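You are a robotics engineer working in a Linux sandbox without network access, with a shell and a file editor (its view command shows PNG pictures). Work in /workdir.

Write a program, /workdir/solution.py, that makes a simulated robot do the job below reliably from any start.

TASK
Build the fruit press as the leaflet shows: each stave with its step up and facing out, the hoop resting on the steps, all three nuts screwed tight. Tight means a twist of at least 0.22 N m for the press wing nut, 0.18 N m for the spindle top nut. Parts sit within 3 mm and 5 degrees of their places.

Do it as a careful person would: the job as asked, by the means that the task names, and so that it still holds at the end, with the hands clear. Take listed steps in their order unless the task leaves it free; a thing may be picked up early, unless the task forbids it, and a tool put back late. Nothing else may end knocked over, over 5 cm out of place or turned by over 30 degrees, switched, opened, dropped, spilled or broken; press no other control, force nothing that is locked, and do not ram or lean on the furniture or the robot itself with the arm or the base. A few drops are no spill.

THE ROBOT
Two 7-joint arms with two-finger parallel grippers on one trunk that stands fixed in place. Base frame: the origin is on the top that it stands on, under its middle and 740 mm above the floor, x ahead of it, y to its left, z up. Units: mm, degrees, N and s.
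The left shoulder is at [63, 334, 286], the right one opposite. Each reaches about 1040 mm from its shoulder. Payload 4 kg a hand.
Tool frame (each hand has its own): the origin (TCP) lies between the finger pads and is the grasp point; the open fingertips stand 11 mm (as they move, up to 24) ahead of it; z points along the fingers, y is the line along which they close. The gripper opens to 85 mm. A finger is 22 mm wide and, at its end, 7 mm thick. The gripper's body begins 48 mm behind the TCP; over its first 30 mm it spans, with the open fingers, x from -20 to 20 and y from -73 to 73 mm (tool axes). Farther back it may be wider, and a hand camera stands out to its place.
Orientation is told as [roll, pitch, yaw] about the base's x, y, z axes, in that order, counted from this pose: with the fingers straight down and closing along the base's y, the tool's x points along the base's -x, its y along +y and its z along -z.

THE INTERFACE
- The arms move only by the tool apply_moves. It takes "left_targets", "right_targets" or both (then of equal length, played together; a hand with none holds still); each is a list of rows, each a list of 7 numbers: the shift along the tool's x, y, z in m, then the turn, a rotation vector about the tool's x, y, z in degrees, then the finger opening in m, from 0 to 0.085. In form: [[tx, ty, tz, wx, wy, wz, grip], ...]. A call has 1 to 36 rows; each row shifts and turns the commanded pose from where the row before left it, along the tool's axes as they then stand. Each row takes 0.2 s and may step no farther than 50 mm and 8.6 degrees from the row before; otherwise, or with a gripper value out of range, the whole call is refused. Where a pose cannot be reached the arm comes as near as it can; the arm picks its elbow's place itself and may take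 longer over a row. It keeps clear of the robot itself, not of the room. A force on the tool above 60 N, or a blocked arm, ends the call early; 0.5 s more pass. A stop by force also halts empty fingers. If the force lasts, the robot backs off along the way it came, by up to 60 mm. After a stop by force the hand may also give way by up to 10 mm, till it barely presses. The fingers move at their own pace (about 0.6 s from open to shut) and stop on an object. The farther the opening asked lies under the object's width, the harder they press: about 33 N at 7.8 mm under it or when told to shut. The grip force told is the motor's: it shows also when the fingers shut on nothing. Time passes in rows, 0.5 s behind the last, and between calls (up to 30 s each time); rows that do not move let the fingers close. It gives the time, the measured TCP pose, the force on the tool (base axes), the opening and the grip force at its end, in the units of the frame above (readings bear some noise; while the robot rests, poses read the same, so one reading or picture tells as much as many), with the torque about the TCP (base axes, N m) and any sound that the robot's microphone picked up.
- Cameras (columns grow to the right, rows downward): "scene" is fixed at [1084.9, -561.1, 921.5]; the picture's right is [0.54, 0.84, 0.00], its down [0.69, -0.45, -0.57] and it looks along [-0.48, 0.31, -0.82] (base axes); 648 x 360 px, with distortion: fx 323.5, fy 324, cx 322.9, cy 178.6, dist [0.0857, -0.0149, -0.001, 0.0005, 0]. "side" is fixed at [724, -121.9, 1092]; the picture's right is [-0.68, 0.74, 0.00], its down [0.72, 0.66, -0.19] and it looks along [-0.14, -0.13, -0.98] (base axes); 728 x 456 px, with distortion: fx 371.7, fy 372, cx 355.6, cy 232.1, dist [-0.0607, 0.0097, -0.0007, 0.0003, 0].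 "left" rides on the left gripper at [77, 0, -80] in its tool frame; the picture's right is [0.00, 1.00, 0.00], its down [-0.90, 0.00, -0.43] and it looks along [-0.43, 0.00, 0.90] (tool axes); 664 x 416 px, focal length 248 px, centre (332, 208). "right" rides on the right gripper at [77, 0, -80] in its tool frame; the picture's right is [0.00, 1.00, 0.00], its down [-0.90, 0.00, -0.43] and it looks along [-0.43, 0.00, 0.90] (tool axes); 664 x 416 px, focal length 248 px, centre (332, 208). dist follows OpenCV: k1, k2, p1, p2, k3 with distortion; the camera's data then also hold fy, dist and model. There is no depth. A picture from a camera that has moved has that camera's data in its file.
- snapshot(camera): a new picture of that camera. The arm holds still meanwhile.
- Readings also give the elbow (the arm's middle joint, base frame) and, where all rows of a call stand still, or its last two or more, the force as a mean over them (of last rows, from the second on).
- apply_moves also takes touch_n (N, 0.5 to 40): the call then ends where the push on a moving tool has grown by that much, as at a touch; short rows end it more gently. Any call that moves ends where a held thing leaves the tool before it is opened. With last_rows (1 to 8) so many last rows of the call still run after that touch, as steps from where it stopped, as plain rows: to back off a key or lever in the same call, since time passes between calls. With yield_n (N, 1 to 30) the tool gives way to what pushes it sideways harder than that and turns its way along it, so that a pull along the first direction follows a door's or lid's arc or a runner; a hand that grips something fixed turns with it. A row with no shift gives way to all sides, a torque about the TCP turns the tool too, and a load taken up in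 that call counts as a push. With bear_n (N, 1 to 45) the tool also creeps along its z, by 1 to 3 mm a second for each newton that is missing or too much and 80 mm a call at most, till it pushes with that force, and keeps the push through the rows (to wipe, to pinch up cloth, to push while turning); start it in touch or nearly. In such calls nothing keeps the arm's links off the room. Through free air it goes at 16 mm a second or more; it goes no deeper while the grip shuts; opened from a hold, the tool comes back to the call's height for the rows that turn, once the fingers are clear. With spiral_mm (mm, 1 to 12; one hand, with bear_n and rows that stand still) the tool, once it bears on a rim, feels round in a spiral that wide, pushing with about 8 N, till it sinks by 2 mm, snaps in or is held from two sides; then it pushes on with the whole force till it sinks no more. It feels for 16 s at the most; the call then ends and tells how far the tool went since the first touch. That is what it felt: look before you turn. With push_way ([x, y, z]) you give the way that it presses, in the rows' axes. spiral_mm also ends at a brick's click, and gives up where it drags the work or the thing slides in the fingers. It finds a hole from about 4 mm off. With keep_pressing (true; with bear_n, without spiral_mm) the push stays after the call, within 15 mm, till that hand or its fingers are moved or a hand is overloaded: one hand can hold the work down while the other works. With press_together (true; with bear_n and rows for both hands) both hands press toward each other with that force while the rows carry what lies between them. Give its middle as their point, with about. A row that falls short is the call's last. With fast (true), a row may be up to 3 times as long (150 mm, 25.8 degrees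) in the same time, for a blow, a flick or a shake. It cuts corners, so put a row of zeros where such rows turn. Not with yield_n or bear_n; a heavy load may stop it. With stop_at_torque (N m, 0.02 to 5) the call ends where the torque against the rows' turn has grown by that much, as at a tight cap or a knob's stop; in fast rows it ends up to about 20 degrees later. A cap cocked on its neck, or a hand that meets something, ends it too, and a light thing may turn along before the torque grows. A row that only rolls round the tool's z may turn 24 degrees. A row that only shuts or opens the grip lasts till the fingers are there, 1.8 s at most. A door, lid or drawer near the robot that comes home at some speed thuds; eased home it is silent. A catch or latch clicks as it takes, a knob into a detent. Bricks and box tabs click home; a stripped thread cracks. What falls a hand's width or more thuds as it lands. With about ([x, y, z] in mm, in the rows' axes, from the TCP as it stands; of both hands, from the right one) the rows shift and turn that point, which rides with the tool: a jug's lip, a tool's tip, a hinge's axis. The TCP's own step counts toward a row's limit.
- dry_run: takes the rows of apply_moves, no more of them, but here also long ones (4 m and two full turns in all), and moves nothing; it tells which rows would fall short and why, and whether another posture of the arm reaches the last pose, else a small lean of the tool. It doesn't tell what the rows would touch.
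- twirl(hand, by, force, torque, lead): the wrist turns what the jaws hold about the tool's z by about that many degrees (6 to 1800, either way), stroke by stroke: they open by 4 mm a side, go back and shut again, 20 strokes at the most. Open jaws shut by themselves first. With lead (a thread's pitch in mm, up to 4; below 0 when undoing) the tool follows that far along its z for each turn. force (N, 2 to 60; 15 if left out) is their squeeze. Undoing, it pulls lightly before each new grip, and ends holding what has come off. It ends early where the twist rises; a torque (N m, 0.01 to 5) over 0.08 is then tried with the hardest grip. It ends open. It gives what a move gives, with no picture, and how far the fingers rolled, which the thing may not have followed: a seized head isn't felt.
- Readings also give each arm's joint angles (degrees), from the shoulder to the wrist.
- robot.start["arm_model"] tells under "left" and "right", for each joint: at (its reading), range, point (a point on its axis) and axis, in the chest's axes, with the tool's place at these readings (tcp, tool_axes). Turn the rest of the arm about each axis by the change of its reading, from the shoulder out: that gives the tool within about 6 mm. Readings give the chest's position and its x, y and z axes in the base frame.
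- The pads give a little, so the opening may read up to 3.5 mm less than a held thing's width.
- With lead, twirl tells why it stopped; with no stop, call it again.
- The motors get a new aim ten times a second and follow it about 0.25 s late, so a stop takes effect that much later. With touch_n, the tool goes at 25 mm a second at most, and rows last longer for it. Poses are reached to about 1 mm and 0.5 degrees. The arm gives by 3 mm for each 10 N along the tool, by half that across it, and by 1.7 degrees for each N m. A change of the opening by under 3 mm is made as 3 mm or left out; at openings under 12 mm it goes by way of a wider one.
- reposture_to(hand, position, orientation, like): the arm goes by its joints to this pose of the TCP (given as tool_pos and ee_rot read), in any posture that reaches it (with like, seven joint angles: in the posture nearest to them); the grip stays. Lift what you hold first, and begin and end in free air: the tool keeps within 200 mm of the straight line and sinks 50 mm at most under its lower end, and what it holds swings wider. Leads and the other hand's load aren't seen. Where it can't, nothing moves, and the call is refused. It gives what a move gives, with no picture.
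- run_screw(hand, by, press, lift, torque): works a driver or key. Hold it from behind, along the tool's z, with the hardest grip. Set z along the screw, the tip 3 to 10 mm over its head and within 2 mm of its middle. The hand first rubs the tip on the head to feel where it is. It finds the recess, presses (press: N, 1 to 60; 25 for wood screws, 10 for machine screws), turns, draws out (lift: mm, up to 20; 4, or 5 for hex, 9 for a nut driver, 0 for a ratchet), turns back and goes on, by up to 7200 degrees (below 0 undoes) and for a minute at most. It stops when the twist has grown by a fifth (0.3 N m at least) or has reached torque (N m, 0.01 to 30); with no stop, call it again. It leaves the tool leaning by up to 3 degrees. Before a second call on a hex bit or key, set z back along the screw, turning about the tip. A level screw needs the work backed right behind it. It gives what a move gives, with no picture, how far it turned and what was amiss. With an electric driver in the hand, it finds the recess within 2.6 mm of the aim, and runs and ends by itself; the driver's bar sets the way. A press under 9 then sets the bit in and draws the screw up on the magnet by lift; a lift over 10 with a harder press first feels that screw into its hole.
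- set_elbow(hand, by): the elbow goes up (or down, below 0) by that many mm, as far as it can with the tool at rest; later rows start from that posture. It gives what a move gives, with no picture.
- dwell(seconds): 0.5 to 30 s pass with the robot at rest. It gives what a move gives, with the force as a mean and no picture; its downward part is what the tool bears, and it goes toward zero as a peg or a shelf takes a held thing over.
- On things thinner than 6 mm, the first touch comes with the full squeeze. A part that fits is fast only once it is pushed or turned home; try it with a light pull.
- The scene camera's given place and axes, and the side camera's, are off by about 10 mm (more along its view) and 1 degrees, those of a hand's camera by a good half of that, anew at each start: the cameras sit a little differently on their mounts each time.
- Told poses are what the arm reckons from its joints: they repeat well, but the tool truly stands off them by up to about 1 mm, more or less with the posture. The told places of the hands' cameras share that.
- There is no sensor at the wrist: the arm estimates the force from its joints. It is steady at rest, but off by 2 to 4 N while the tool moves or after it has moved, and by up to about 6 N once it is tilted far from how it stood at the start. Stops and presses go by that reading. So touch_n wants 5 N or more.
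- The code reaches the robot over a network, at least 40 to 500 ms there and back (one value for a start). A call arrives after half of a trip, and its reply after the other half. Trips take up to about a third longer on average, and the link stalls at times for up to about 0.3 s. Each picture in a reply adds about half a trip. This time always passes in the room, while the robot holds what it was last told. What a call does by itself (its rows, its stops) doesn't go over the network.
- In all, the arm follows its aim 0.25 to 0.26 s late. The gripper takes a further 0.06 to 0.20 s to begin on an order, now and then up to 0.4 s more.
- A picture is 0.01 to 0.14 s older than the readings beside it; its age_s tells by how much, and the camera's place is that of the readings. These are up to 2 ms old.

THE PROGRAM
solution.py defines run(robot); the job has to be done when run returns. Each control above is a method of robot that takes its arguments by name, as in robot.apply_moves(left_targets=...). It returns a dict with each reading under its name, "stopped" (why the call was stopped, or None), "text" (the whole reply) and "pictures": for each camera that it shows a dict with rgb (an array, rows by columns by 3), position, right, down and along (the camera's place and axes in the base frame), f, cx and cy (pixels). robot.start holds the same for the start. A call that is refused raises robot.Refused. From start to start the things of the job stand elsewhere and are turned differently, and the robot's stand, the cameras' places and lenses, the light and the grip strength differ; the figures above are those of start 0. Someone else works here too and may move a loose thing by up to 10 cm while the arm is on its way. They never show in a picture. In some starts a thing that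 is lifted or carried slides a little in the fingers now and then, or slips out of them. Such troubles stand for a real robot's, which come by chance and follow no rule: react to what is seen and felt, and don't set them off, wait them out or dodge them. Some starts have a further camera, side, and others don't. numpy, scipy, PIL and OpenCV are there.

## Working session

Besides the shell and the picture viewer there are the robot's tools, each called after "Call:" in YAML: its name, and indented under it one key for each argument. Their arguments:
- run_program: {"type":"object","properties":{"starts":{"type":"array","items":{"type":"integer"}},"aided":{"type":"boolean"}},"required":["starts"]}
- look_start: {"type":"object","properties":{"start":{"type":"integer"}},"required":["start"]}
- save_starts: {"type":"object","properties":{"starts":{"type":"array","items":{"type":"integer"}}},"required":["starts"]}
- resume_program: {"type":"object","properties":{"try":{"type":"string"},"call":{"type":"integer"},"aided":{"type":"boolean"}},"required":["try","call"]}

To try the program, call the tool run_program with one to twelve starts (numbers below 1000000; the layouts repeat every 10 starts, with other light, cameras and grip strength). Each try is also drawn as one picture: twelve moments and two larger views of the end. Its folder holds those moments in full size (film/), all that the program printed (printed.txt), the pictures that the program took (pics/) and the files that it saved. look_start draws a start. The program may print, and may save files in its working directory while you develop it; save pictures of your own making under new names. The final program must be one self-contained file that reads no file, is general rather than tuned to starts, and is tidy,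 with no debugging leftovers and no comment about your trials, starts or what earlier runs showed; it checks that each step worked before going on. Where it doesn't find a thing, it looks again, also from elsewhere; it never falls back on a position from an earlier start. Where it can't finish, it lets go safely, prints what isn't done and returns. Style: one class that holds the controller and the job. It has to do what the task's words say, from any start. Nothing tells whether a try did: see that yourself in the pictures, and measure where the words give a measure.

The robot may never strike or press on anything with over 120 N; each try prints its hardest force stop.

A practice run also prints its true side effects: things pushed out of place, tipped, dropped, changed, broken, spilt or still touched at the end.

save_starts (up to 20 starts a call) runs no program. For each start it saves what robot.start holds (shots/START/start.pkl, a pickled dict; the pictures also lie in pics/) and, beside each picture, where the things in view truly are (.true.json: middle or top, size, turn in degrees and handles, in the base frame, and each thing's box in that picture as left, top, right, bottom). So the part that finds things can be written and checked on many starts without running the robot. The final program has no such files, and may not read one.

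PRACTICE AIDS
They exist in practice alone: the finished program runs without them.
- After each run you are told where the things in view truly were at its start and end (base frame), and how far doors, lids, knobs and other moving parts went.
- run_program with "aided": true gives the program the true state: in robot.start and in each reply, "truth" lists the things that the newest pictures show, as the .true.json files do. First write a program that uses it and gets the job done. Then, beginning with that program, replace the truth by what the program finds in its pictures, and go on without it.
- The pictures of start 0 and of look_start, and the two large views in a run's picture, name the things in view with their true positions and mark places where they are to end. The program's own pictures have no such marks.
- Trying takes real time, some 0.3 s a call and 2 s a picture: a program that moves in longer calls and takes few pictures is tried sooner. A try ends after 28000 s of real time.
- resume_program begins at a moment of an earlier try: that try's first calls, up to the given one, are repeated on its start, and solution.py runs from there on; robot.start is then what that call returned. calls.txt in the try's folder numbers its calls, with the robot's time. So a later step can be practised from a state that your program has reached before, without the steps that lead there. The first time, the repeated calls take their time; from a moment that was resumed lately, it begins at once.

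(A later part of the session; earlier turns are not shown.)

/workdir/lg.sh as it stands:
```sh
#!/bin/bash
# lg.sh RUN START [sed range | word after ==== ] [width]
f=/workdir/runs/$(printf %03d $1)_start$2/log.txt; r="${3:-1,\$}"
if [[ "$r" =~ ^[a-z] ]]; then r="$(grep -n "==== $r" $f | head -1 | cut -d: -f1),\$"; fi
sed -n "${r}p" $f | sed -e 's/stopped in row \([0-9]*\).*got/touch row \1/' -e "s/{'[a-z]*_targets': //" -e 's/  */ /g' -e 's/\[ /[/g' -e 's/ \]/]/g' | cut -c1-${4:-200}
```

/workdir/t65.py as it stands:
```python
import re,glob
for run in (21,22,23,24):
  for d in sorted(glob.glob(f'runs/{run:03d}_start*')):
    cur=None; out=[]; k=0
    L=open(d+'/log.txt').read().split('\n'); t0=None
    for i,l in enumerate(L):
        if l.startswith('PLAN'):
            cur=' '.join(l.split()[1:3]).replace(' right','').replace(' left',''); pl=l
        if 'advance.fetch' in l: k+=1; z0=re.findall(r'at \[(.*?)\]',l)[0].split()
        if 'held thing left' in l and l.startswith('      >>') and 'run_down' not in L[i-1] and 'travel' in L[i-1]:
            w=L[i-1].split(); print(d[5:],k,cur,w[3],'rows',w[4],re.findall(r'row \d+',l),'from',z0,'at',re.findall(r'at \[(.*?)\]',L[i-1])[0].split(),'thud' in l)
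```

Call:
run_program:
  starts: [80,81,82,83,84,85,86,87,88,89]

```text
start 80: the program ran to its end; ended at 1396 s after 546 calls; force stops 0; side effects: none; picture: runs/025_start80/film.png
truly, at the start (base frame, mm): fruit press base middle [559.0, -186.0, 102.0], turned 5.0 degrees; slotted foot ring middle [828.0, -163.0, 17.0], turned 3.0 degrees; oak press stave middle [161.0, -260.0, 59.0], turned 0.0 degrees; oak press stave middle [213.0, -260.0, 59.0], turned 0.0 degrees; oak press stave middle [265.0, -260.0, 59.0], turned 0.0 degrees; oak press stave middle [317.0, -260.0, 59.0], turned 0.0 degrees; oak press stave middle [369.0, -260.0, 59.0], turned 0.0 degrees; oak press stave middle [161.0, -190.0, 59.0], turned 0.0 degrees; oak press stave middle [213.0, -190.0, 59.0], turned 0.0 degrees; oak press stave middle [265.0, -190.0, 59.0], turned 0.0 degrees; oak press stave middle [317.0, -190.0, 59.0], turned 0.0 degrees; oak press stave middle [369.0, -190.0, 59.0], turned 0.0 degrees; press basket hoop middle [776.0, -316.0, 21.0], turned 3.0 degrees; pressing plunger middle [932.0, -268.0, 54.0], turned 3.0 degrees; press beam with spindle middle [265.0, -118.0, 75.0], turned 0.0 degrees; press turning bar middle [265.0, -335.0, 24.0], turned 0.0 degrees
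truly, at the end (base frame, mm): fruit press base middle [558.0, -186.0, 102.0], turned 5.0 degrees; slotted foot ring middle [558.0, -175.0, 39.0], turned 5.0 degrees; oak press stave middle [603.0, -155.0, 81.0], turned 113.0 degrees; oak press stave middle [562.0, -225.0, 81.0], turned 5.0 degrees; oak press stave middle [512.0, -194.0, 81.0], turned -67.0 degrees; oak press stave middle [532.0, -218.0, 81.0], turned -31.0 degrees; oak press stave middle [583.0, -132.0, 81.0], turned 149.0 degrees; oak press stave middle [509.0, -163.0, 81.0], turned -103.0 degrees; oak press stave middle [553.0, -125.0, 81.0], turned -175.0 degrees; oak press stave middle [525.0, -137.0, 81.0], turned -139.0 degrees; oak press stave middle [591.0, -213.0, 81.0], turned 42.0 degrees; oak press stave middle [606.0, -185.0, 81.0], turned 77.0 degrees; press basket hoop middle [557.0, -174.0, 131.0], turned 26.0 degrees; pressing plunger middle [557.0, -174.0, 76.0], turned 57.0 degrees; press beam with spindle middle [558.0, -175.0, 192.0], turned 5.0 degrees; press turning bar middle [557.0, -174.0, 236.0], turned 5.0 degrees
The press is built and its three nuts are tight.

start 81: the program ran to its end; ended at 1792 s after 737 calls; force stops 0; side effects: none; picture: runs/025_start81/film.png
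truly, at the start (base frame, mm): fruit press base middle [559.0, -176.0, 102.0], turned 3.0 degrees; slotted foot ring middle [835.0, -156.0, 17.0], turned -2.0 degrees; oak press stave middle [161.0, -260.0, 59.0], turned 0.0 degrees; oak press stave middle [213.0, -260.0, 59.0], turned 0.0 degrees; oak press stave middle [265.0, -260.0, 59.0], turned 0.0 degrees; oak press stave middle [317.0, -260.0, 59.0], turned 0.0 degrees; oak press stave middle [369.0, -260.0, 59.0], turned 0.0 degrees; oak press stave middle [161.0, -190.0, 59.0], turned 0.0 degrees; oak press stave middle [213.0, -190.0, 59.0], turned 0.0 degrees; oak press stave middle [265.0, -190.0, 59.0], turned 0.0 degrees; oak press stave middle [317.0, -190.0, 59.0], turned 0.0 degrees; oak press stave middle [369.0, -190.0, 59.0], turned 0.0 degrees; press basket hoop middle [789.0, -335.0, 21.0], turned 160.0 degrees; pressing plunger middle [929.0, -269.0, 54.0], turned -2.0 degrees; press beam with spindle middle [265.0, -118.0, 75.0], turned 0.0 degrees; press turning bar middle [197.0, -352.0, 14.0], turned -9.0 degrees
truly, at the end (base frame, mm): fruit press base middle [559.0, -176.0, 102.0], turned 3.0 degrees; slotted foot ring middle [559.0, -166.0, 39.0], turned -177.0 degrees; oak press stave middle [606.0, -148.0, 81.0], turned 110.0 degrees; oak press stave middle [562.0, -215.0, 81.0], turned 3.0 degrees; oak press stave middle [513.0, -183.0, 81.0], turned -69.0 degrees; oak press stave middle [587.0, -123.0, 81.0], turned 147.0 degrees; oak press stave middle [532.0, -208.0, 81.0], turned -33.0 degrees; oak press stave middle [511.0, -152.0, 81.0], turned -105.0 degrees; oak press stave middle [557.0, -115.0, 81.0], turned -177.0 degrees; oak press stave middle [528.0, -126.0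, 81.0], turned -141.0 degrees; oak press stave middle [591.0, -205.0, 81.0], turned 39.0 degrees; oak press stave middle [608.0, -179.0, 81.0], turned 75.0 degrees; press basket hoop middle [559.0, -166.0, 131.0], turned -176.0 degrees; pressing plunger middle [560.0, -165.0, 76.0], turned 89.0 degrees; press beam with spindle middle [559.0, -165.0, 192.0], turned 3.0 degrees; press turning bar middle [559.0, -166.0, 236.0], turned -177.0 degrees
Setback with the stave: the hand was stopped on its way (stopped in row 5 (left hand): the held thing left the tool; the commanded pose is now the measured one).
Setback with the plunger: the hand was stopped on its way (stopped in row 5 (right hand): the held thing left the tool; the commanded pose is now the measured one).
The press is built and its three nuts are tight.

start 82: the program ran to its end; ended at 1819 s after 680 calls; force stops 0; side effects: none; picture: runs/025_start82/film.png
truly, at the start (base frame, mm): fruit press base middle [563.0, -201.0, 102.0], turned -5.0 degrees; slotted foot ring middle [837.0, -150.0, 17.0], turned -2.0 degrees; oak press stave middle [158.0, -245.0, 59.0], turned 2.0 degrees; oak press stave middle [210.0, -243.0, 59.0], turned 2.0 degrees; oak press stave middle [262.0, -241.0, 59.0], turned 2.0 degrees; oak press stave middle [314.0, -239.0, 59.0], turned 2.0 degrees; oak press stave middle [366.0, -237.0, 59.0], turned 2.0 degrees; oak press stave middle [156.0, -175.0, 59.0], turned 2.0 degrees; oak press stave middle [208.0, -173.0, 59.0], turned 2.0 degrees; oak press stave middle [260.0, -171.0, 59.0], turned 2.0 degrees; oak press stave middle [312.0, -169.0, 59.0], turned 2.0 degrees; oak press stave middle [364.0, -167.0, 59.0], turned 2.0 degrees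; press basket hoop middle [771.0, -298.0, 21.0], turned -2.0 degrees; pressing plunger middle [972.0, -346.0, 54.0], turned -5.0 degrees; press beam with spindle middle [257.0, -99.0, 75.0], turned 2.0 degrees; press turning bar middle [258.0, -350.0, 14.0], turned 36.0 degrees
truly, at the end (base frame, mm): fruit press base middle [563.0, -201.0, 102.0], turned -5.0 degrees; slotted foot ring middle [565.0, -189.0, 39.0], turned 175.0 degrees; oak press stave middle [614.0, -178.0, 81.0], turned 103.0 degrees; oak press stave middle [570.0, -139.0, 81.0], turned 175.0 degrees; oak press stave middle [598.0, -152.0, 81.0], turned 139.0 degrees; oak press stave middle [532.0, -227.0, 81.0], turned -41.0 degrees; oak press stave middle [519.0, -169.0, 81.0], turned -113.0 degrees; oak press stave middle [560.0, -239.0, 81.0], turned -6.0 degrees; oak press stave middle [516.0, -200.0, 81.0], turned -77.0 degrees; oak press stave middle [540.0, -146.0, 81.0], turned -149.0 degrees; oak press stave middle [591.0, -232.0, 81.0], turned 31.0 degrees; oak press stave middle [611.0, -209.0, 81.0], turned 67.0 degrees; press basket hoop middle [565.0, -189.0, 131.0], turned 12.0 degrees; pressing plunger middle [565.0, -189.0, 76.0], turned 82.0 degrees; press beam with spindle middle [564.0, -189.0, 192.0], turned -5.0 degrees; press turning bar middle [258.0, -350.0, 14.0], turned 36.0 degrees
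Setback with the plunger: the hand was stopped on its way (stopped (right hand): the held thing left the tool; the commanded pose is now the measured one).
Setback with the wing nut: the fingers did not get hold of it.
Setback with the wing nut: the hand was stopped on its way (stopped in row 12 (right hand): the held thing left the tool; the commanded pose is now the measured one).
Setback with the wing nut: the hand was stopped on its way (stopped (right hand): the held thing left the tool; the commanded pose is now the measured one).
Setback with the wing nut: it is nowhere to be seen.
Setback with the wing nut: it is nowhere to be seen.
Setback with the wing nut: it is nowhere to be seen.
Giving up.
Not in place: wing nut, bar, top nut.

start 83: the program ran to its end; ended at 1584 s after 597 calls; force stops 0; side effects: none; picture: runs/025_start83/film.png
truly, at the start (base frame, mm): fruit press base middle [554.0, -171.0, 102.0], turned -1.0 degrees; slotted foot ring middle [815.0, -146.0, 17.0], turned 0.0 degrees; oak press stave middle [160.0, -250.0, 59.0], turned -5.0 degrees; oak press stave middle [211.0, -254.0, 59.0], turned -5.0 degrees; oak press stave middle [263.0, -259.0, 59.0], turned -5.0 degrees; oak press stave middle [315.0, -263.0, 59.0], turned -5.0 degrees; oak press stave middle [367.0, -268.0, 59.0], turned -5.0 degrees; oak press stave middle [166.0, -180.0, 59.0], turned -5.0 degrees; oak press stave middle [217.0, -185.0, 59.0], turned -5.0 degrees; oak press stave middle [269.0, -189.0, 59.0], turned -5.0 degrees; oak press stave middle [321.0, -193.0, 59.0], turned -5.0 degrees; oak press stave middle [373.0, -198.0, 59.0], turned -5.0 degrees; press basket hoop middle [782.0, -354.0, 21.0], turned 14.0 degrees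; pressing plunger middle [946.0, -341.0, 54.0], turned 96.0 degrees; press beam with spindle middle [275.0, -117.0, 75.0], turned -5.0 degrees; press turning bar middle [257.0, -333.0, 24.0], turned -5.0 degrees
truly, at the end (base frame, mm): fruit press base middle [554.0, -170.0, 102.0], turned -2.0 degrees; slotted foot ring middle [555.0, -159.0, 39.0], turned 178.0 degrees; oak press stave middle [603.0, -144.0, 81.0], turned 106.0 degrees; oak press stave middle [557.0, -108.0, 81.0], turned 178.0 degrees; oak press stave middle [586.0, -119.0, 81.0], turned 142.0 degrees; oak press stave middle [524.0, -198.0, 81.0], turned -37.0 degrees; oak press stave middle [508.0, -141.0, 81.0], turned -110.0 degrees; oak press stave middle [554.0, -208.0, 81.0], turned -2.0 degrees; oak press stave middle [506.0, -172.0, 81.0], turned -74.0 degrees; oak press stave middle [527.0, -117.0, 81.0], turned -146.0 degrees; oak press stave middle [583.0, -200.0, 81.0], turned 34.0 degrees; oak press stave middle [602.0, -175.0, 81.0], turned 70.0 degrees; press basket hoop middle [555.0, -159.0, 131.0], turned 33.0 degrees; pressing plunger middle [555.0, -158.0, 76.0], turned 112.0 degrees; press beam with spindle middle [555.0, -159.0, 192.0], turned -2.0 degrees; press turning bar middle [555.0, -159.0, 236.0], turned -2.0 degrees
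Setback with the plunger: the hand was stopped on its way (stopped in row 8 (right hand): the held thing left the tool; the commanded pose is now the measured one).
Setback with the wing nut: it did not come up with the hand.
Setback with the wing nut: the fingers did not get hold of it.
Setback with the wing nut: the fingers did not get hold of it.
The press is built and its three nuts are tight.

start 84: the program ran to its end; ended at 1425 s after 583 calls; force stops 0; side effects: none; picture: runs/025_start84/film.png
truly, at the start (base frame, mm): fruit press base middle [550.0, -180.0, 102.0], turned 0.0 degrees; slotted foot ring middle [833.0, -149.0, 17.0], turned 2.0 degrees; oak press stave middle [165.0, -264.0, 59.0], turned 2.0 degrees; oak press stave middle [217.0, -263.0, 59.0], turned 2.0 degrees; oak press stave middle [269.0, -261.0, 59.0], turned 2.0 degrees; oak press stave middle [321.0, -260.0, 59.0], turned 2.0 degrees; oak press stave middle [373.0, -258.0, 59.0], turned 2.0 degrees; oak press stave middle [163.0, -194.0, 59.0], turned 2.0 degrees; oak press stave middle [215.0, -193.0, 59.0], turned 2.0 degrees; oak press stave middle [267.0, -191.0, 59.0], turned 2.0 degrees; oak press stave middle [319.0, -190.0, 59.0], turned 2.0 degrees; oak press stave middle [371.0, -188.0, 59.0], turned 2.0 degrees; press basket hoop middle [718.0, -360.0, 18.0], turned -107.0 degrees; pressing plunger middle [935.0, -256.0, 54.0], turned 2.0 degrees; press beam with spindle middle [265.0, -119.0, 75.0], turned 2.0 degrees; press turning bar middle [249.0, -349.0, 20.0], turned -102.0 degrees
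truly, at the end (base frame, mm): fruit press base middle [550.0, -179.0, 102.0], turned 0.0 degrees; slotted foot ring middle [550.0, -168.0, 39.0], turned -180.0 degrees; oak press stave middle [598.0, -152.0, 81.0], turned 108.0 degrees; oak press stave middle [550.0, -118.0, 81.0], turned -180.0 degrees; oak press stave middle [521.0, -209.0, 81.0], turned -35.0 degrees; oak press stave middle [579.0, -127.0, 81.0], turned 144.0 degrees; oak press stave middle [503.0, -152.0, 81.0], turned -108.0 degrees; oak press stave middle [550.0, -218.0, 81.0], turned 0.0 degrees; oak press stave middle [503.0, -183.0, 81.0], turned -72.0 degrees; oak press stave middle [521.0, -127.0, 81.0], turned -144.0 degrees; oak press stave middle [580.0, -209.0, 81.0], turned 36.0 degrees; oak press stave middle [598.0, -183.0, 81.0], turned 72.0 degrees; press basket hoop middle [551.0, -168.0, 131.0], turned -88.0 degrees; pressing plunger middle [551.0, -168.0, 76.0], turned 68.0 degrees; press beam with spindle middle [551.0, -168.0, 192.0], turned 0.0 degrees; press turning bar middle [551.0, -168.0, 236.0], turned 0.0 degrees
Setback with the wing nut: it has shifted in the fingers.
The press is built and its three nuts are tight.

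start 85: the program ran to its end; ended at 2037 s after 819 calls; force stops 0; side effects: none; picture: runs/025_start85/film.png
truly, at the start (base frame, mm): fruit press base middle [550.0, -180.0, 102.0], turned 0.0 degrees; slotted foot ring middle [825.0, -156.0, 17.0], turned 0.0 degrees; oak press stave middle [166.0, -255.0, 59.0], turned -1.0 degrees; oak press stave middle [218.0, -256.0, 59.0], turned -1.0 degrees; oak press stave middle [270.0, -257.0, 59.0], turned -1.0 degrees; oak press stave middle [322.0, -258.0, 59.0], turned -1.0 degrees; oak press stave middle [374.0, -259.0, 59.0], turned -1.0 degrees; oak press stave middle [167.0, -185.0, 59.0], turned -1.0 degrees; oak press stave middle [219.0, -186.0, 59.0], turned -1.0 degrees; oak press stave middle [271.0, -187.0, 59.0], turned -1.0 degrees; oak press stave middle [323.0, -188.0, 59.0], turned -1.0 degrees; oak press stave middle [375.0, -189.0, 59.0], turned -1.0 degrees; press basket hoop middle [683.0, -353.0, 18.0], turned 169.0 degrees; pressing plunger middle [827.0, -276.0, 54.0], turned -81.0 degrees; press beam with spindle middle [272.0, -115.0, 75.0], turned -1.0 degrees; press turning bar middle [323.0, -390.0, 14.0], turned 158.0 degrees
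truly, at the end (base frame, mm): fruit press base middle [550.0, -180.0, 102.0], turned 0.0 degrees; slotted foot ring middle [551.0, -169.0, 39.0], turned -180.0 degrees; oak press stave middle [598.0, -154.0, 81.0], turned 108.0 degrees; oak press stave middle [551.0, -119.0, 81.0], turned -180.0 degrees; oak press stave middle [580.0, -128.0, 81.0], turned 144.0 degrees; oak press stave middle [522.0, -210.0, 81.0], turned -35.0 degrees; oak press stave middle [503.0, -154.0, 81.0], turned -108.0 degrees; oak press stave middle [551.0, -219.0, 81.0], turned 0.0 degrees; oak press stave middle [503.0, -184.0, 81.0], turned -72.0 degrees; oak press stave middle [521.0, -128.0, 81.0], turned -144.0 degrees; oak press stave middle [580.0, -209.0, 81.0], turned 37.0 degrees; oak press stave middle [599.0, -184.0, 81.0], turned 72.0 degrees; press basket hoop middle [552.0, -168.0, 131.0], turned -172.0 degrees; pressing plunger middle [552.0, -169.0, 76.0], turned -121.0 degrees; press beam with spindle middle [551.0, -169.0, 192.0], turned 0.0 degrees; press turning bar middle [551.0, -168.0, 236.0], turned -180.0 degrees
Setback with the wing nut: it did not come up with the hand.
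Setback with the wing nut: found no clear way for the hand.
Setback with the wing nut: the fingers did not get hold of it.
Setback with the wing nut: found no clear way for the hand.
Setback with the wing nut: found no clear way for the hand.
Setback with the wing nut: found no clear way for the hand.
The press is built and its three nuts are tight.

start 86: the program ran to its end; ended at 1619 s after 566 calls; force stops 0; side effects: none; picture: runs/025_start86/film.png
truly, at the start (base frame, mm): fruit press base middle [376.0, 124.0, 102.0], turned 42.0 degrees; slotted foot ring middle [564.0, 338.0, 17.0], turned 41.0 degrees; oak press stave middle [126.0, -210.0, 59.0], turned 41.0 degrees; oak press stave middle [165.0, -175.0, 59.0], turned 41.0 degrees; oak press stave middle [204.0, -141.0, 59.0], turned 41.0 degrees; oak press stave middle [242.0, -106.0, 59.0], turned 41.0 degrees; oak press stave middle [281.0, -72.0, 59.0], turned 41.0 degrees; oak press stave middle [79.0, -157.0, 59.0], turned 41.0 degrees; oak press stave middle [118.0, -123.0, 59.0], turned 41.0 degrees; oak press stave middle [157.0, -89.0, 59.0], turned 41.0 degrees; oak press stave middle [196.0, -54.0, 59.0], turned 41.0 degrees; oak press stave middle [235.0, -20.0, 59.0], turned 41.0 degrees; press basket hoop middle [616.0, 158.0, 21.0], turned -136.0 degrees; pressing plunger middle [788.0, 326.0, 52.0], turned 126.0 degrees; press beam with spindle middle [109.0, -35.0, 75.0], turned 41.0 degrees; press turning bar middle [384.0, -151.0, 14.0], turned 42.0 degrees
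truly, at the end (base frame, mm): fruit press base middle [376.0, 123.0, 102.0], turned 42.0 degrees; slotted foot ring middle [369.0, 131.0, 39.0], turned 42.0 degrees; oak press stave middle [403.0, 94.0, 81.0], turned 43.0 degrees; oak press stave middle [393.0, 174.0, 81.0], turned 150.0 degrees; oak press stave middle [320.0, 141.0, 81.0], turned -102.0 degrees; oak press stave middle [375.0, 81.0, 81.0], turned 6.0 degrees; oak press stave middle [418.0, 120.0, 81.0], turned 78.0 degrees; oak press stave middle [344.0, 87.0, 81.0], turned -30.0 degrees; oak press stave middle [363.0, 181.0, 81.0], turned -174.0 degrees; oak press stave middle [323.0, 111.0, 81.0], turned -66.0 degrees; oak press stave middle [415.0, 151.0, 81.0], turned 115.0 degrees; oak press stave middle [335.0, 168.0, 81.0], turned -138.0 degrees; press basket hoop middle [370.0, 131.0, 131.0], turned -154.0 degrees; pressing plunger middle [369.0, 131.0, 76.0], turned 133.0 degrees; press beam with spindle middle [370.0, 132.0, 192.0], turned 42.0 degrees; press turning bar middle [370.0, 131.0, 236.0], turned -138.0 degrees
The press is built and its three nuts are tight.

start 87: the program ran to its end; ended at 1716 s after 647 calls; force stops 0; side effects: none; picture: runs/025_start87/film.png
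truly, at the start (base frame, mm): fruit press base middle [549.0, -194.0, 102.0], turned -10.0 degrees; slotted foot ring middle [850.0, -171.0, 17.0], turned 169.0 degrees; oak press stave middle [164.0, -245.0, 59.0], turned -1.0 degrees; oak press stave middle [216.0, -245.0, 59.0], turned -1.0 degrees; oak press stave middle [268.0, -246.0, 59.0], turned -1.0 degrees; oak press stave middle [320.0, -246.0, 59.0], turned -1.0 degrees; oak press stave middle [372.0, -247.0, 59.0], turned -1.0 degrees; oak press stave middle [164.0, -175.0, 59.0], turned -1.0 degrees; oak press stave middle [216.0, -175.0, 59.0], turned -1.0 degrees; oak press stave middle [268.0, -176.0, 59.0], turned -1.0 degrees; oak press stave middle [320.0, -176.0, 59.0], turned -1.0 degrees; oak press stave middle [372.0, -177.0, 59.0], turned -1.0 degrees; press basket hoop middle [764.0, -324.0, 21.0], turned -1.0 degrees; pressing plunger middle [985.0, -341.0, 52.0], turned -64.0 degrees; press beam with spindle middle [269.0, -104.0, 75.0], turned -1.0 degrees; press turning bar middle [267.0, -321.0, 24.0], turned -1.0 degrees
truly, at the end (base frame, mm): fruit press base middle [549.0, -193.0, 102.0], turned -10.0 degrees; slotted foot ring middle [552.0, -182.0, 39.0], turned -10.0 degrees; oak press stave middle [602.0, -176.0, 81.0], turned 98.0 degrees; oak press stave middle [543.0, -232.0, 81.0], turned -10.0 degrees; oak press stave middle [588.0, -148.0, 81.0], turned 134.0 degrees; oak press stave middle [516.0, -218.0, 81.0], turned -45.0 degrees; oak press stave middle [575.0, -227.0, 81.0], turned 26.0 degrees; oak press stave middle [561.0, -133.0, 81.0], turned 170.0 degrees; oak press stave middle [502.0, -189.0, 81.0], turned -82.0 degrees; oak press stave middle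 [530.0, -137.0, 81.0], turned -154.0 degrees; oak press stave middle [508.0, -159.0, 81.0], turned -118.0 degrees; oak press stave middle [597.0, -206.0, 81.0], turned 62.0 degrees; press basket hoop middle [552.0, -183.0, 131.0], turned 9.0 degrees; pressing plunger middle [552.0, -183.0, 76.0], turned 33.0 degrees; press beam with spindle middle [552.0, -183.0, 192.0], turned -10.0 degrees; press turning bar middle [552.0, -182.0, 236.0], turned 170.0 degrees
Setback with the ring: the fingers did not get hold of it.
The press is built and its three nuts are tight.

start 88: the program ran to its end; ended at 1763 s after 649 calls; force stops 0; side effects: none; picture: runs/025_start88/film.png
truly, at the start (base frame, mm): fruit press base middle [550.0, -180.0, 102.0], turned 0.0 degrees; slotted foot ring middle [874.0, -155.0, 17.0], turned 170.0 degrees; oak press stave middle [161.0, -260.0, 59.0], turned 0.0 degrees; oak press stave middle [213.0, -260.0, 59.0], turned 0.0 degrees; oak press stave middle [265.0, -260.0, 59.0], turned 0.0 degrees; oak press stave middle [317.0, -260.0, 59.0], turned 0.0 degrees; oak press stave middle [369.0, -260.0, 59.0], turned 0.0 degrees; oak press stave middle [161.0, -190.0, 59.0], turned 0.0 degrees; oak press stave middle [213.0, -190.0, 59.0], turned 0.0 degrees; oak press stave middle [265.0, -190.0, 59.0], turned 0.0 degrees; oak press stave middle [317.0, -190.0, 59.0], turned 0.0 degrees; oak press stave middle [369.0, -190.0, 59.0], turned 0.0 degrees; press basket hoop middle [753.0, -334.0, 21.0], turned -40.0 degrees; pressing plunger middle [984.0, -359.0, 52.0], turned 62.0 degrees; press beam with spindle middle [265.0, -118.0, 75.0], turned 0.0 degrees; press turning bar middle [237.0, -347.0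, 20.0], turned -124.0 degrees
truly, at the end (base frame, mm): fruit press base middle [550.0, -180.0, 102.0], turned 0.0 degrees; slotted foot ring middle [551.0, -169.0, 39.0], turned 1.0 degrees; oak press stave middle [598.0, -153.0, 81.0], turned 109.0 degrees; oak press stave middle [550.0, -119.0, 81.0], turned -180.0 degrees; oak press stave middle [521.0, -210.0, 81.0], turned -35.0 degrees; oak press stave middle [579.0, -128.0, 81.0], turned 144.0 degrees; oak press stave middle [503.0, -154.0, 81.0], turned -107.0 degrees; oak press stave middle [551.0, -219.0, 81.0], turned 1.0 degrees; oak press stave middle [503.0, -185.0, 81.0], turned -71.0 degrees; oak press stave middle [521.0, -128.0, 81.0], turned -144.0 degrees; oak press stave middle [581.0, -209.0, 81.0], turned 37.0 degrees; oak press stave middle [598.0, -184.0, 81.0], turned 72.0 degrees; press basket hoop middle [550.0, -169.0, 131.0], turned -19.0 degrees; pressing plunger middle [550.0, -168.0, 76.0], turned 106.0 degrees; press beam with spindle middle [551.0, -169.0, 192.0], turned 1.0 degrees; press turning bar middle [551.0, -169.0, 236.0], turned 1.0 degrees
Setback with the stave: the hand was stopped on its way (stopped in row 6 (right hand): the held thing left the tool; the commanded pose is now the measured one).
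Setback with the stave: it is not where it was seen.
Setback with the wing nut: the fingers did not get hold of it.
Setback with the bar: the hand was stopped on its way (stopped in row 30 (right hand): the held thing left the tool; the commanded pose is now the measured one).
The press is built and its three nuts are tight.

start 89: the program ran to its end; ended at 1660 s after 724 calls; force stops 0; side effects: none; picture: runs/025_start89/film.png
truly, at the start (base frame, mm): fruit press base middle [374.0, 122.0, 102.0], turned 44.0 degrees; slotted foot ring middle [552.0, 332.0, 17.0], turned 45.0 degrees; oak press stave middle [151.0, -218.0, 59.0], turned 46.0 degrees; oak press stave middle [188.0, -180.0, 59.0], turned 46.0 degrees; oak press stave middle [224.0, -143.0, 59.0], turned 46.0 degrees; oak press stave middle [260.0, -106.0, 59.0], turned 46.0 degrees; oak press stave middle [297.0, -69.0, 59.0], turned 46.0 degrees; oak press stave middle [101.0, -169.0, 59.0], turned 46.0 degrees; oak press stave middle [137.0, -132.0, 59.0], turned 46.0 degrees; oak press stave middle [174.0, -94.0, 59.0], turned 46.0 degrees; oak press stave middle [210.0, -57.0, 59.0], turned 46.0 degrees; oak press stave middle [246.0, -20.0, 59.0], turned 46.0 degrees; press basket hoop middle [616.0, 183.0, 21.0], turned 45.0 degrees; pressing plunger middle [747.0, 371.0, 51.0], turned 47.0 degrees; press beam with spindle middle [122.0, -44.0, 75.0], turned 46.0 degrees; press turning bar middle [298.0, -217.0, 14.0], turned 56.0 degrees
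truly, at the end (base frame, mm): fruit press base middle [374.0, 122.0, 102.0], turned 44.0 degrees; slotted foot ring middle [367.0, 129.0, 39.0], turned 44.0 degrees; oak press stave middle [332.0, 165.0, 81.0], turned -136.0 degrees; oak press stave middle [390.0, 173.0, 81.0], turned 152.0 degrees; oak press stave middle [374.0, 79.0, 81.0], turned 9.0 degrees; oak press stave middle [359.0, 178.0, 81.0], turned -172.0 degrees; oak press stave middle [416.0, 121.0, 81.0], turned 80.0 degrees; oak press stave middle [343.0, 85.0, 81.0], turned -28.0 degrees; oak press stave middle [401.0, 93.0, 81.0], turned 44.0 degrees; oak press stave middle [317.0, 137.0, 81.0], turned -100.0 degrees; oak press stave middle [322.0, 106.0, 81.0], turned -64.0 degrees; oak press stave middle [412.0, 151.0, 81.0], turned 116.0 degrees; press basket hoop middle [366.0, 129.0, 131.0], turned 28.0 degrees; pressing plunger middle [366.0, 129.0, 76.0], turned 31.0 degrees; press beam with spindle middle [367.0, 130.0, 192.0], turned 44.0 degrees; press turning bar middle [367.0, 130.0, 236.0], turned -135.0 degrees
The press is built and its three nuts are tight.
```

```bash
cd /workdir && python t65.py >/dev/null; ./lg.sh 25 82 "wing" 230 | grep -v "match\|snap\|set_fingers\|run_down\|slid?" | head -120
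```

```text
==== wing nut: call 286, t638.7, real 1207 s, cpu 122 s, 225 MB
#287 t646.6 r peek.travel 31 at [146.5 -224.9 60.2] [-21.8 30.2 52.5] F [4.1 1.8 2.1] Tz -0.3 gap 29.6 0.1 J [37 54 -54 133 45 66 107]
#290 t651.2 r travel.withdraw 3 at [146.8 -225.6 149.8] [-21.5 29.6 52.6] F [2.8 1.9 -0.4] Tz -0.24 gap 84.7 0.0 J [27 40 -67 130 31 77 118]
#291 t653.4 r travel.withdraw 3 at [146.3 -224.8 249.7] [-21.4 29.6 52.6] F [3.2 2.2 -1.2] Tz -0.35 gap 84.7 0.1 J [14 28 -80 120 21 93 129]
#292 t662.1 r travel.swing_to at [559.5 -552.2 399.7] [0. -0.2 144.9] F [1.9 -0.1 0.1] Tz 0.0 gap 84.7 0.0 J [-25 35 -2 40 1 105 -12]
#293 t663.9 r change_to.travel 5 at [387.2 -565.1 400.5] [-0.2 0.3 145.] F [2.6 0.4 0.5] Tz 0.11 gap 84.7 0.0 J [-36 12 0 76 0 92 1]
#294 t665.0 r change_to.swing_to at [388.1 -565.4 400.3] [-0.1 0. 145.] F [0.7 0.4 0.3] Tz 0.09 gap 84.7 0.1 J [-36 12 0 75 0 92 1]
#295 t667.1 l travel.withdraw 1 at [387.7 564.7 399.7] [-0.2 -0.1 -144.9] F [0.3 1.8 -0.2] Tz -0.07 gap 85.1 0.0 J [-34 12 3 76 0 92 1]
#296 t673.3 l travel.swing_to at [245.8 -274.9 259.5] [-0.1 -30.2 -150.1] F [1.1 0.8 1.2] Tz 0.05 gap 85.1 0.1 J [59 47 2 52 -32 84 -84]
#297 t675.1 l peek.travel 5 at [146. -275.8 88.7] [0.1 -30.8 -149.9] F [0.6 1.1 1.3] Tz 0.13 gap 85.1 0.1 J [66 51 -2 78 -37 53 -74]
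 recognise wing nut 0.19 n274 by [-0.8, 0.2, -0.4] [-3.5, -6.6, 1.2]
EXAMINED wing nut True [144.7, -278.4, 16.6] rpy [-89.4, -17.8, 129.6]
PLAN wing nut right final False score -35.7 w11 grip [9.8, 24.9, 5.5] rpy [90.0, 0.0, 150.0] tilt 48->30 to [202.3, -172.2, 26.3] rpy [90.0, 0.0, 92.0] 43.6s
#299 t706.8 l travel.withdraw 2 at [145.7 -274.9 150.7] [0.2 -30.7 -149.9] F [2.4 1.4 1.4] Tz -0.05 gap 85.1 0.0 J [67 46 0 76 -36 60 -78]
#300 t708.7 l travel.withdraw 3 at [146.7 -275. 249.9] [0.2 -30.6 -149.9] F [1.2 1.6 -0.4] Tz 0.01 gap 85.1 0.0 J [68 40 2 67 -33 72 -86]
#301 t714.3 l change_to.travel 23 at [388.3 565.2 399.2] [-0.2 -0.1 -145.1] F [2.5 0.3 1.7] Tz 0.04 gap 85.1 0.1 J [0 15 50 77 -11 94 13]
#302 t717.5 l change_to.swing_to at [387.3 565.2 400.5] [0. -0.1 -145.1] F [2.9 0.2 -0.1] Tz 0.0 gap 85.1 0.0 J [-33 12 4 76 -1 92 2]
#304 t722.5 r approach.travel 12 at [151.2 -294.2 92.3] [1.1 -47.9 129.] F [0.4 -1.1 1.1] Tz -0.25 gap 20.4 0.0 J [-32 39 -3 139 -17 50 -4]
 approach wing nut 0.46 n387 by [0.7, 0.5, -1.3] [0.3, 1.3, -1.0]
 refit wing nut 0.52 n121 by [0.8, -1.0, -0.0] [-0.4, -0.5, 1.1]
#306 t726.0 r fetch.grasp 4 10 at [152.7 -295.3 37.5] [2.2 -48.3 128.2] F [0.9 -0.8 3.8] Tz -0.12 gap 20.7 0.5 J [-32 50 -3 137 -19 40 -2]
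#308 t728.4 r advance.fetch 2 at [153.7 -295.8 66.8] [2.2 -48.2 128.2] F [-0.7 -1.1 1.] Tz -0.41 gap 12.9 29.7 J [-32 44 -2 138 -18 46 -3]
 check_hold wing nut 0.38 n56 by [0.3, 0.1, -1.1] [0.1, -0.2, -0.0]
#310 t734.7 r set_down.travel 21 at [209.4 -157.4 84.4] [-1.3 -29.4 -93.] F [2.2 -0.2 -0.6] Tz -0.22 gap 12.9 30.4 J [45 36 -25 121 26 58 -3]
 check_hold wing nut 0.56 n66 by [0.1, 0.0, 0.1] [-0.0, -0.0, 0.0]
 refit rack 0.37 n442 by [0.4, 0.2, 0.0] [0.0, 0.0, 0.1]
#312 t737.8 r advance.set_down 2 6 at [209.3 -158.3 53.6] [-1.8 -29.3 -92.3] F [3.6 0.6 2.3] Tz -0.31 gap 12.9 29.7 J [46 40 -24 122 29 54 -5] 
 >> ["touch row 2"]
#314 t740.2 r let_go.rise 2 at [209.5 -157.5 93.8] [-1.7 -29.2 -92.3] F [2.2 2.4 -2.2] Tz -0.18 gap 21.5 0.0 J [44 35 -26 121 25 60 -1]
#315 t742.1 r peek.travel 4 at [210.9 -175.2 98.2] [-0.4 -16.4 -120.1] F [2. 0.9 -1.7] Tz -0.13 gap 21.5 0.1 J [31 24 -23 130 15 45 -7]
#318 t749.6 r peek.travel 21 at [216.6 -133.3 85.9] [4. 12.7 91.2] F [2. 0. -0.1] Tz -0.13 gap 85.1 0.0 J [70 25 18 129 -4 40 -139]
 recognise wing nut 0.28 n292 by [1.1, 0.8, 0.8] [0.1, -2.4, 9.0]
EXAMINED wing nut True [204.1, -173.7, 24.4] rpy [83.1, -16.6, 110.4]
PLAN wing nut right final False score -9.3 w42 grip [0.0, -15.2, 23.0] rpy [0.0, 50.0, -90.0] tilt 37->32 to [465.1, 51.0, 2.7] rpy [-18.0, 0.0, 30.0] 5.4s
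#321 t763.9 r approach.travel 16 at [225.1 -171.7 97.6] [-19.5 -31.3 -149.] F [2.7 2.1 1.4] Tz 0.11 gap 56.2 0.1 J [5 38 -25 118 -4 58 -1]
 approach wing nut 0.54 n446 by [-0.1, 0.3, 0.4] [0.7, 0.4, -0.3]
 refit wing nut 0.53 n155 by [-0.6, 0.4, -0.1] [-0.1, -0.4, -0.3]
#323 t767.4 r fetch.grasp 4 10 at [224.9 -170.7 40.9] [-20.3 -31.5 -149.1] F [3. -0.3 1.3] Tz -0.08 gap 56.2 0.1 J [6 47 -23 119 -2 49 0]
#325 t769.8 r advance.fetch 2 at [225. -170.6 72.] [-20.2 -31.4 -149.2] F [1.3 -0.3 -0.4] Tz -0.25 gap 41.4 26.5 J [5 42 -24 119 -4 53 0]
 check_hold wing nut 0.55 n136 by [-0.1, 0.1, 0.1] [-0.0, 0.0, -0.0]
#327 t774.5 r set_down.travel 16 at [469.4 44.7 57.8] [-0.4 31.8 -60.4] F [-1.9 -1.4 0.2] Tz -0.31 gap 41.4 27.1 J [-2 65 -54 84 21 48 76]
 check_hold wing nut 0.56 n136 by [0.1, 0.2, -0.2] [0.1, -0.1, -0.1]
 refit rack 0.21 n41 by [-0.2, -0.3, 0.0] [0.0, 0.0, 0.1]
#329 t777.7 r advance.set_down 2 6 at [468.1 45.1 28.3] [0.4 31.8 -59.5] F [0. -2. 2.3] Tz -0.19 gap 41.4 26.8 J [-1 68 -53 85 22 44 77] 
 >> ["touch row 2"]
#331 t780.3 r let_go.rise 2 at [467.8 45. 68.7] [0.5 31.7 -59.5] F [1.2 -1.4 -1.1] Tz -0.08 gap 56.2 0.0 J [-2 64 -54 85 21 48 76]
#332 t782.4 r peek.travel 5 at [470.7 11.2 70.6] [-7.3 15.4 -92.5] F [0.2 -0.1 0.3] Tz -0.03 gap 56.2 0.2 J [8 51 -38 90 17 44 43]
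#335 t786.8 r peek.travel 7 at [454.6 37. 80.6] [14.7 -13.5 -54.4] F [0.8 -0.5 -0.1] Tz -0.06 gap 85.1 0.1 J [40 42 -19 98 49 41 36]
 recognise wing nut 0.14 n327 by [0.7, -1.4, -0.1] [1.1, -3.7, -1.7]
EXAMINED wing nut True [470.4, 48.1, 0.0] rpy [-0.0, 0.0, 29.8]
PLAN wing nut right final True score 4.7 w42 grip [0.0, 0.0, 28.9] rpy [0.0, 0.0, -90.0] tilt 0->0 to [483.4, -181.7, 186.0] rpy [0.0, 0.0, -5.1] 1.2s
#338 t794.0 r approach.travel 3 at [470.1 48.6 84.6] [-0.1 0. -60.2] F [1.4 0.3 -0.5] Tz -0.07 gap 56.2 0.1 J [26 51 -32 79 29 59 57]
 approach wing nut 0.61 n499 by [-0.3, -0.2, -0.2] [-1.0, 1.4, 0.0]
 refit wing nut 0.67 n168 by [-0.1, 0.0, -0.0] [0.1, 0.2, 1.0]
#340 t797.5 r fetch.grasp 4 10 at [470.3 47.5 28.5] [0.1 -0.1 -59.2] F [0.5 0.2 2.1] Tz -0.12 gap 56.2 0.1 J [27 55 -30 81 31 52 56]
#342 t800.0 r advance.fetch 2 at [470.5 46.9 59.1] [-0.1 0.2 -59.2] F [0.3 0.1 -2.1] Tz -0.04 gap 41.4 27.3 J [26 53 -31 80 30 56 57]
 check_hold wing nut 0.64 n130 by [-0.0, 0.0, -0.5] [-0.0, 0.1, -0.0]
#344 t805.0 r fit_in.travel 17 at [483.6 -181.5 259.5] [0. -0.1 -74.9] F [-0.3 -0.7 1.] Tz -0.12 gap 41.4 26.9 J [-5 26 -36 88 16 72 72]
 check_hold wing nut 0.65 n131 by [-0.1, -0.6, 0.3] [-0.0, 0.0, -0.0]
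 refit base 0.46 n633 by [-0.9, -0.3, 0.0] [0.0, 0.0, -0.2]
 align wing nut 0.47 n199 by [-0.5, 0.3, 0.0] [0.0, 0.0, -0.0]
#346 t807.2 r advance.fit_in 2 at [482.4 -181.5 240.2] [0.3 0.3 -75.3] F [1.7 -0.3 1.4] Tz -0.09 gap 41.4 27.1 J [-5 26 -36 91 16 68 71]
 check_hold wing nut 0.61 n131 by [-0.1, 0.1, -0.8] [0.0, -0.0, -0.0]
 refit base 0.41 n618 by [0.7, -0.3, 0.0] [0.0, 0.0, -0.1]
 align wing nut 0.39 n186 by [-0.4, 0.4, 0.0] [0.0, 0.0, 0.1]
#348 t809.3 r land.land 1 at [482.1 -181.4 236.4] [0. -0.1 -75.3] F [0.1 -0.2 1.4] Tz -0.09 gap 41.4 26.4 J [-4 27 -35 91 16 68 70]
#349 t811.6 r land.land 9 6 at [482.6 -182.7 222.1] [0. -0.2 -75.3] F [0.6 -1.7 1.5] Tz -0.09 gap 41.4 26.6 J [-4 28 -35 92 17 66 70] 
 >> ["touch row 8"]
LANDED wing nut True calls 2 [-0.0, -1.3, 6.5] [-0.2, 0.0, -0.1]
 >> ['stopped in row 3 (right hand): the torque grew by the amount asked; the commanded pose is now the measured one']
#377 t951.9 r screw.wedge_tight 7 at [482.6 -181.6 214.9] [0.3 -0.2 -31.3] F [1.4 -0.6 0.2] Tz -0.15 gap 56.2 0.0 J [-10 30 -44 93 23 66 109]
#380 t956.5 r screw.wedge_tight 3 at [482.2 -180.7 215.2] [-0.1 0.1 -52.1] F [1.1 -1. -1.5] Tz -0.02 gap 55.9 0.1 J [-6 29 -38 93 19 65 91]
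#383 t961.3 r screw.wedge_tight 1 at [486.4 -181.4 213.8] [0. -0.1 -46.4] F [1. -0.1 -0.6] Tz 0.11 gap 56.2 0.0 J [-7 30 -40 92 21 65 96]
#386 t965.5 r screw.rise 2 at [486.3 -181.5 259.3] [0.5 -0.2 -46.4] F [0.9 -0.2 -0.6] Tz -0.07 gap 57.0 0.0 J [-8 27 -41 88 18 72 98]
 off seat wing nut [0. 0. 0.]
==== wing nut: call 386, t965.5, real 1979 s, cpu 179 s, 284 MB
#387 t968.9 r peek.travel 11 at [438.6 -349.8 68.5] [-7.7 23.4 -32.8] F [0.6 -0.6 1.2] Tz -0.04 gap 57.0 0.0 J [-28 52 -38 92 23 70 132]
#390 t973.7 r peek.travel 9 at [401.7 -293.8 77.7] [-28.7 -3. 20.5] F [1.6 1.4 0.2] Tz -0.2 gap 85.1 0.1 J [8 36 -32 128 67 52 106]
 recognise wing nut 0.30 n279 by [-0.8, -1.7, -2.3] [3.1, 0.1, 1.6]
EXAMINED wing nut True [401.2, -338.1, 17.6] rpy [-90.0, -22.3, 75.2]
PLAN wing nut right final False score -11.6 w42 grip [0.0, 19.6, 19.0] rpy [0.0, 80.0, 90.0] tilt 24->62 to [463.9, 51.2, 2.7] rpy [18.0, 0.0, 60.0] 5.4s
#393 t997.6 r travel.swing_to at [380.5 -340.4 180.3] [22.7 -9.5 -18.4] F [-0.5 0.4 -0.1] Tz -0.04 gap 56.2 0.1 J [-15 8 11 132 -40 41 -140]
#394 t999.0 r approach.travel 3 at [381.1 -340. 90.3] [22.7 -9. -18.9] F [-1.7 -1.4 0.2] Tz -0.15 gap 56.2 0.1 J [-26 24 -2 139 -65 25 -111]
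 approach wing nut 0.58 n436 by [-0.0, -0.1, -1.4] [-0.1, 0.3, -0.1]
 refit wing nut 0.51 n166 by [-1.2, 0.1, -0.0] [0.1, -0.0, 1.1]
#396 t1002.5 r fetch.grasp 4 10 at [379.8 -341.6 35.8] [22.2 -9.1 -17.8] F [0.5 -0.7 1.6] Tz -0.04 gap 56.2 0.0 J [-31 35 -8 141 -95 18 -77]
#399 t1006.2 r grasp.rise 2 at [380.2 -341.2 81.1] [22. -9.2 -17.8] F [0.4 -0.1 -1.5] Tz -0.21 gap 56.2 0.0 J [-25 25 0 139 -69 24 -106]
Setback with the wing nut: the fingers did not get hold of it.
#400 t1007.9 r peek.travel 3 at [400.7 -353.1 86.5] [15.2 -13.4 6.] F [-1.2 -0.4 1.1] Tz -0.11 gap 56.2 0.0 J [-19 25 3 132 -50 28 -104]
#403 t1013.8 r peek.travel 15 at [374.5 -298.8 78.4] [4.4 12.5 121.8] F [2. -0.2 -1.4] Tz -0.1 gap 85.1 0.1 J [30 26 16 130 14 27 -87]
 recognise wing nut 0.24 n316 by [-0.4, 1.0, -2.8] [-4.6, 3.9, -2.1]
EXAMINED wing nut True [401.9, -332.0, 16.6] rpy [89.1, -18.5, -117.9]
PLAN wing nut right final False score -23.3 w17.2 grip [3.9, 22.1, 8.6] rpy [90.0, 0.0, 170.0] tilt 9->10 to [254.5, -170.1, 26.3] rpy [90.0, 0.0, 92.1] 23.8s
#406 t1045.3 r approach.travel 8 at [395.7 -326.2 93.6] [0.6 8.5 61.5] F [0. 1.5 -1.2] Tz -0.06 gap 27.8 0.1 J [26 28 26 120 -8 39 -114]
 approach wing nut 0.59 n436 by [-0.0, 0.1, -1.3] [-0.5, -0.2, -0.0]
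 refit wing nut 0.58 n122 by [-0.1, 0.1, 0.0] [-0.4, 0.1, 0.8]
#408 t1048.8 r fetch.grasp 4 10 at [395.8 -324.4 38.8] [0.6 9.1 62.8] F [1.8 0.4 0.8] Tz -0.06 gap 27.8 0.0 J [24 36 23 123 -12 30 -111]
#410 t1051.2 r advance.fetch 2 at [396.2 -324.1 69.8] [0.5 9. 62.8] F [1.7 1.3 -1.6] Tz -0.15 gap 18.1 29.6 J [26 32 26 122 -10 35 -112]
 check_hold wing nut 0.61 n80 by [0.1, -0.5, -0.5] [-0.1, -0.2, 0.0]
#412 t1054.9 r set_down.travel 29 at [346.9 -265.9 81.4] [8.5 3.6 140.9] F [1.3 0. -0.6] Tz -0.12 gap 6.7 0.0 J [23 25 4 128 11 33 -68] 
 >> ['stopped in row 12 (right hand): the held thing left the tool; the commanded pose is now the measured one']
Setback with the wing nut: the hand was stopped on its way (stopped in row 12 (right hand): the held thing left the tool; the commanded pose is now the measured one).
#414 t1057.3 r let_go.rise 2 at [346.9 -265.7 111.6] [8.4 3.5 141.] F [1.4 -0.1 -0.9] Tz -0.04 gap 26.6 0.0 J [23 20 3 126 10 39 -67]
#415 t1058.9 r peek.travel 2 at [328.9 -249.3 84.4] [10.2 0.2 153.5] F [2.8 -0.7 1.2] Tz -0.1 gap 26.6 0.1 J [24 25 0 128 12 36 -60]
#418 t1064.5 r peek.travel 12 at [356.4 -252.5 86.7] [-0.1 -2.5 60.1] F [0.9 0.9 -0.1] Tz -0.09 gap 85.1 0.2 J [27 22 18 132 -20 26 -112]
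 recognise wing nut 0.13 n315 by [-0.2, 0.0, -0.7] [-0.3, 0.2, 0.2]
EXAMINED wing nut True [361.2, -278.5, 16.7] rpy [89.4, -19.8, -45.2]
PLAN wing nut right final False score -24.1 w11 grip [9.8, 24.9, 5.5] rpy [90.0, 0.0, 150.0] tilt 10->30 to [202.6, -172.0, 26.3] rpy [90.0, 0.0, 92.1] 25.5s
#421 t1098.4 r approach.travel 10 at [357.6 -281.9 98.4] [0.6 -10.1 134.6] F [1.4 0.4 0.] Tz -0.04 gap 21.1 0.0 J [-3 24 -6 124 -8 39 -42]
 approach wing nut 0.60 n419 by [0.0, 0.0, -1.3] [0.7, -0.0, 0.1]
 refit wing nut 0.59 n118 by [0.6, -0.3, 0.0] [0.1, -0.1, -0.2]
#423 t1101.9 r fetch.grasp 4 10 at [359.5 -283.3 43.6] [-0.1 -10.6 134.3] F [-0.2 0.7 1.8] Tz -0.1 gap 21.1 0.0 J [-4 33 -6 126 -9 29 -39]
#425 t1104.4 r advance.fetch 2 at [358.8 -283.7 74.1] [0. -10.6 134.3] F [0.8 0.1 -1.] Tz -0.15 gap 13.3 29.8 J [-4 28 -6 125 -9 34 -40]
 check_hold wing nut 0.23 n53 by [0.1, 0.1, 0.1] [0.1, -0.1, 0.0]
#427 t1109.8 r set_down.travel 19 at [207.9 -162. 84.4] [2.4 -25.1 -95.4] F [3.1 -0.8 0.7] Tz -0.19 gap 13.3 29.6 J [42 34 -30 126 30 54 -10]
 check_hold wing nut 0.49 n64 by [0.1, -0.2, 0.4] [-0.0, -0.1, -0.0]
 refit rack 0.38 n436 by [0.2, 0.3, 0.0] [0.0, 0.0, 0.0]
#429 t1113.0 r advance.set_down 2 6 at [208.9 -162.3 52.7] [2.9 -25.3 -95.7] F [2.7 -0.8 2.] Tz -0.19 gap 13.3 30.0 J [44 38 -27 127 34 49 -14] 
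 >> ["touch row 2"]
#431 t1115.9 r let_go.rise 2 at [208.1 -161.9 92.4] [3. -25.1 -95.7] F [3.6 1.8 -0.9] Tz -0.2 gap 20.7 0.1 J [42 32 -30 126 30 55 -10]
```

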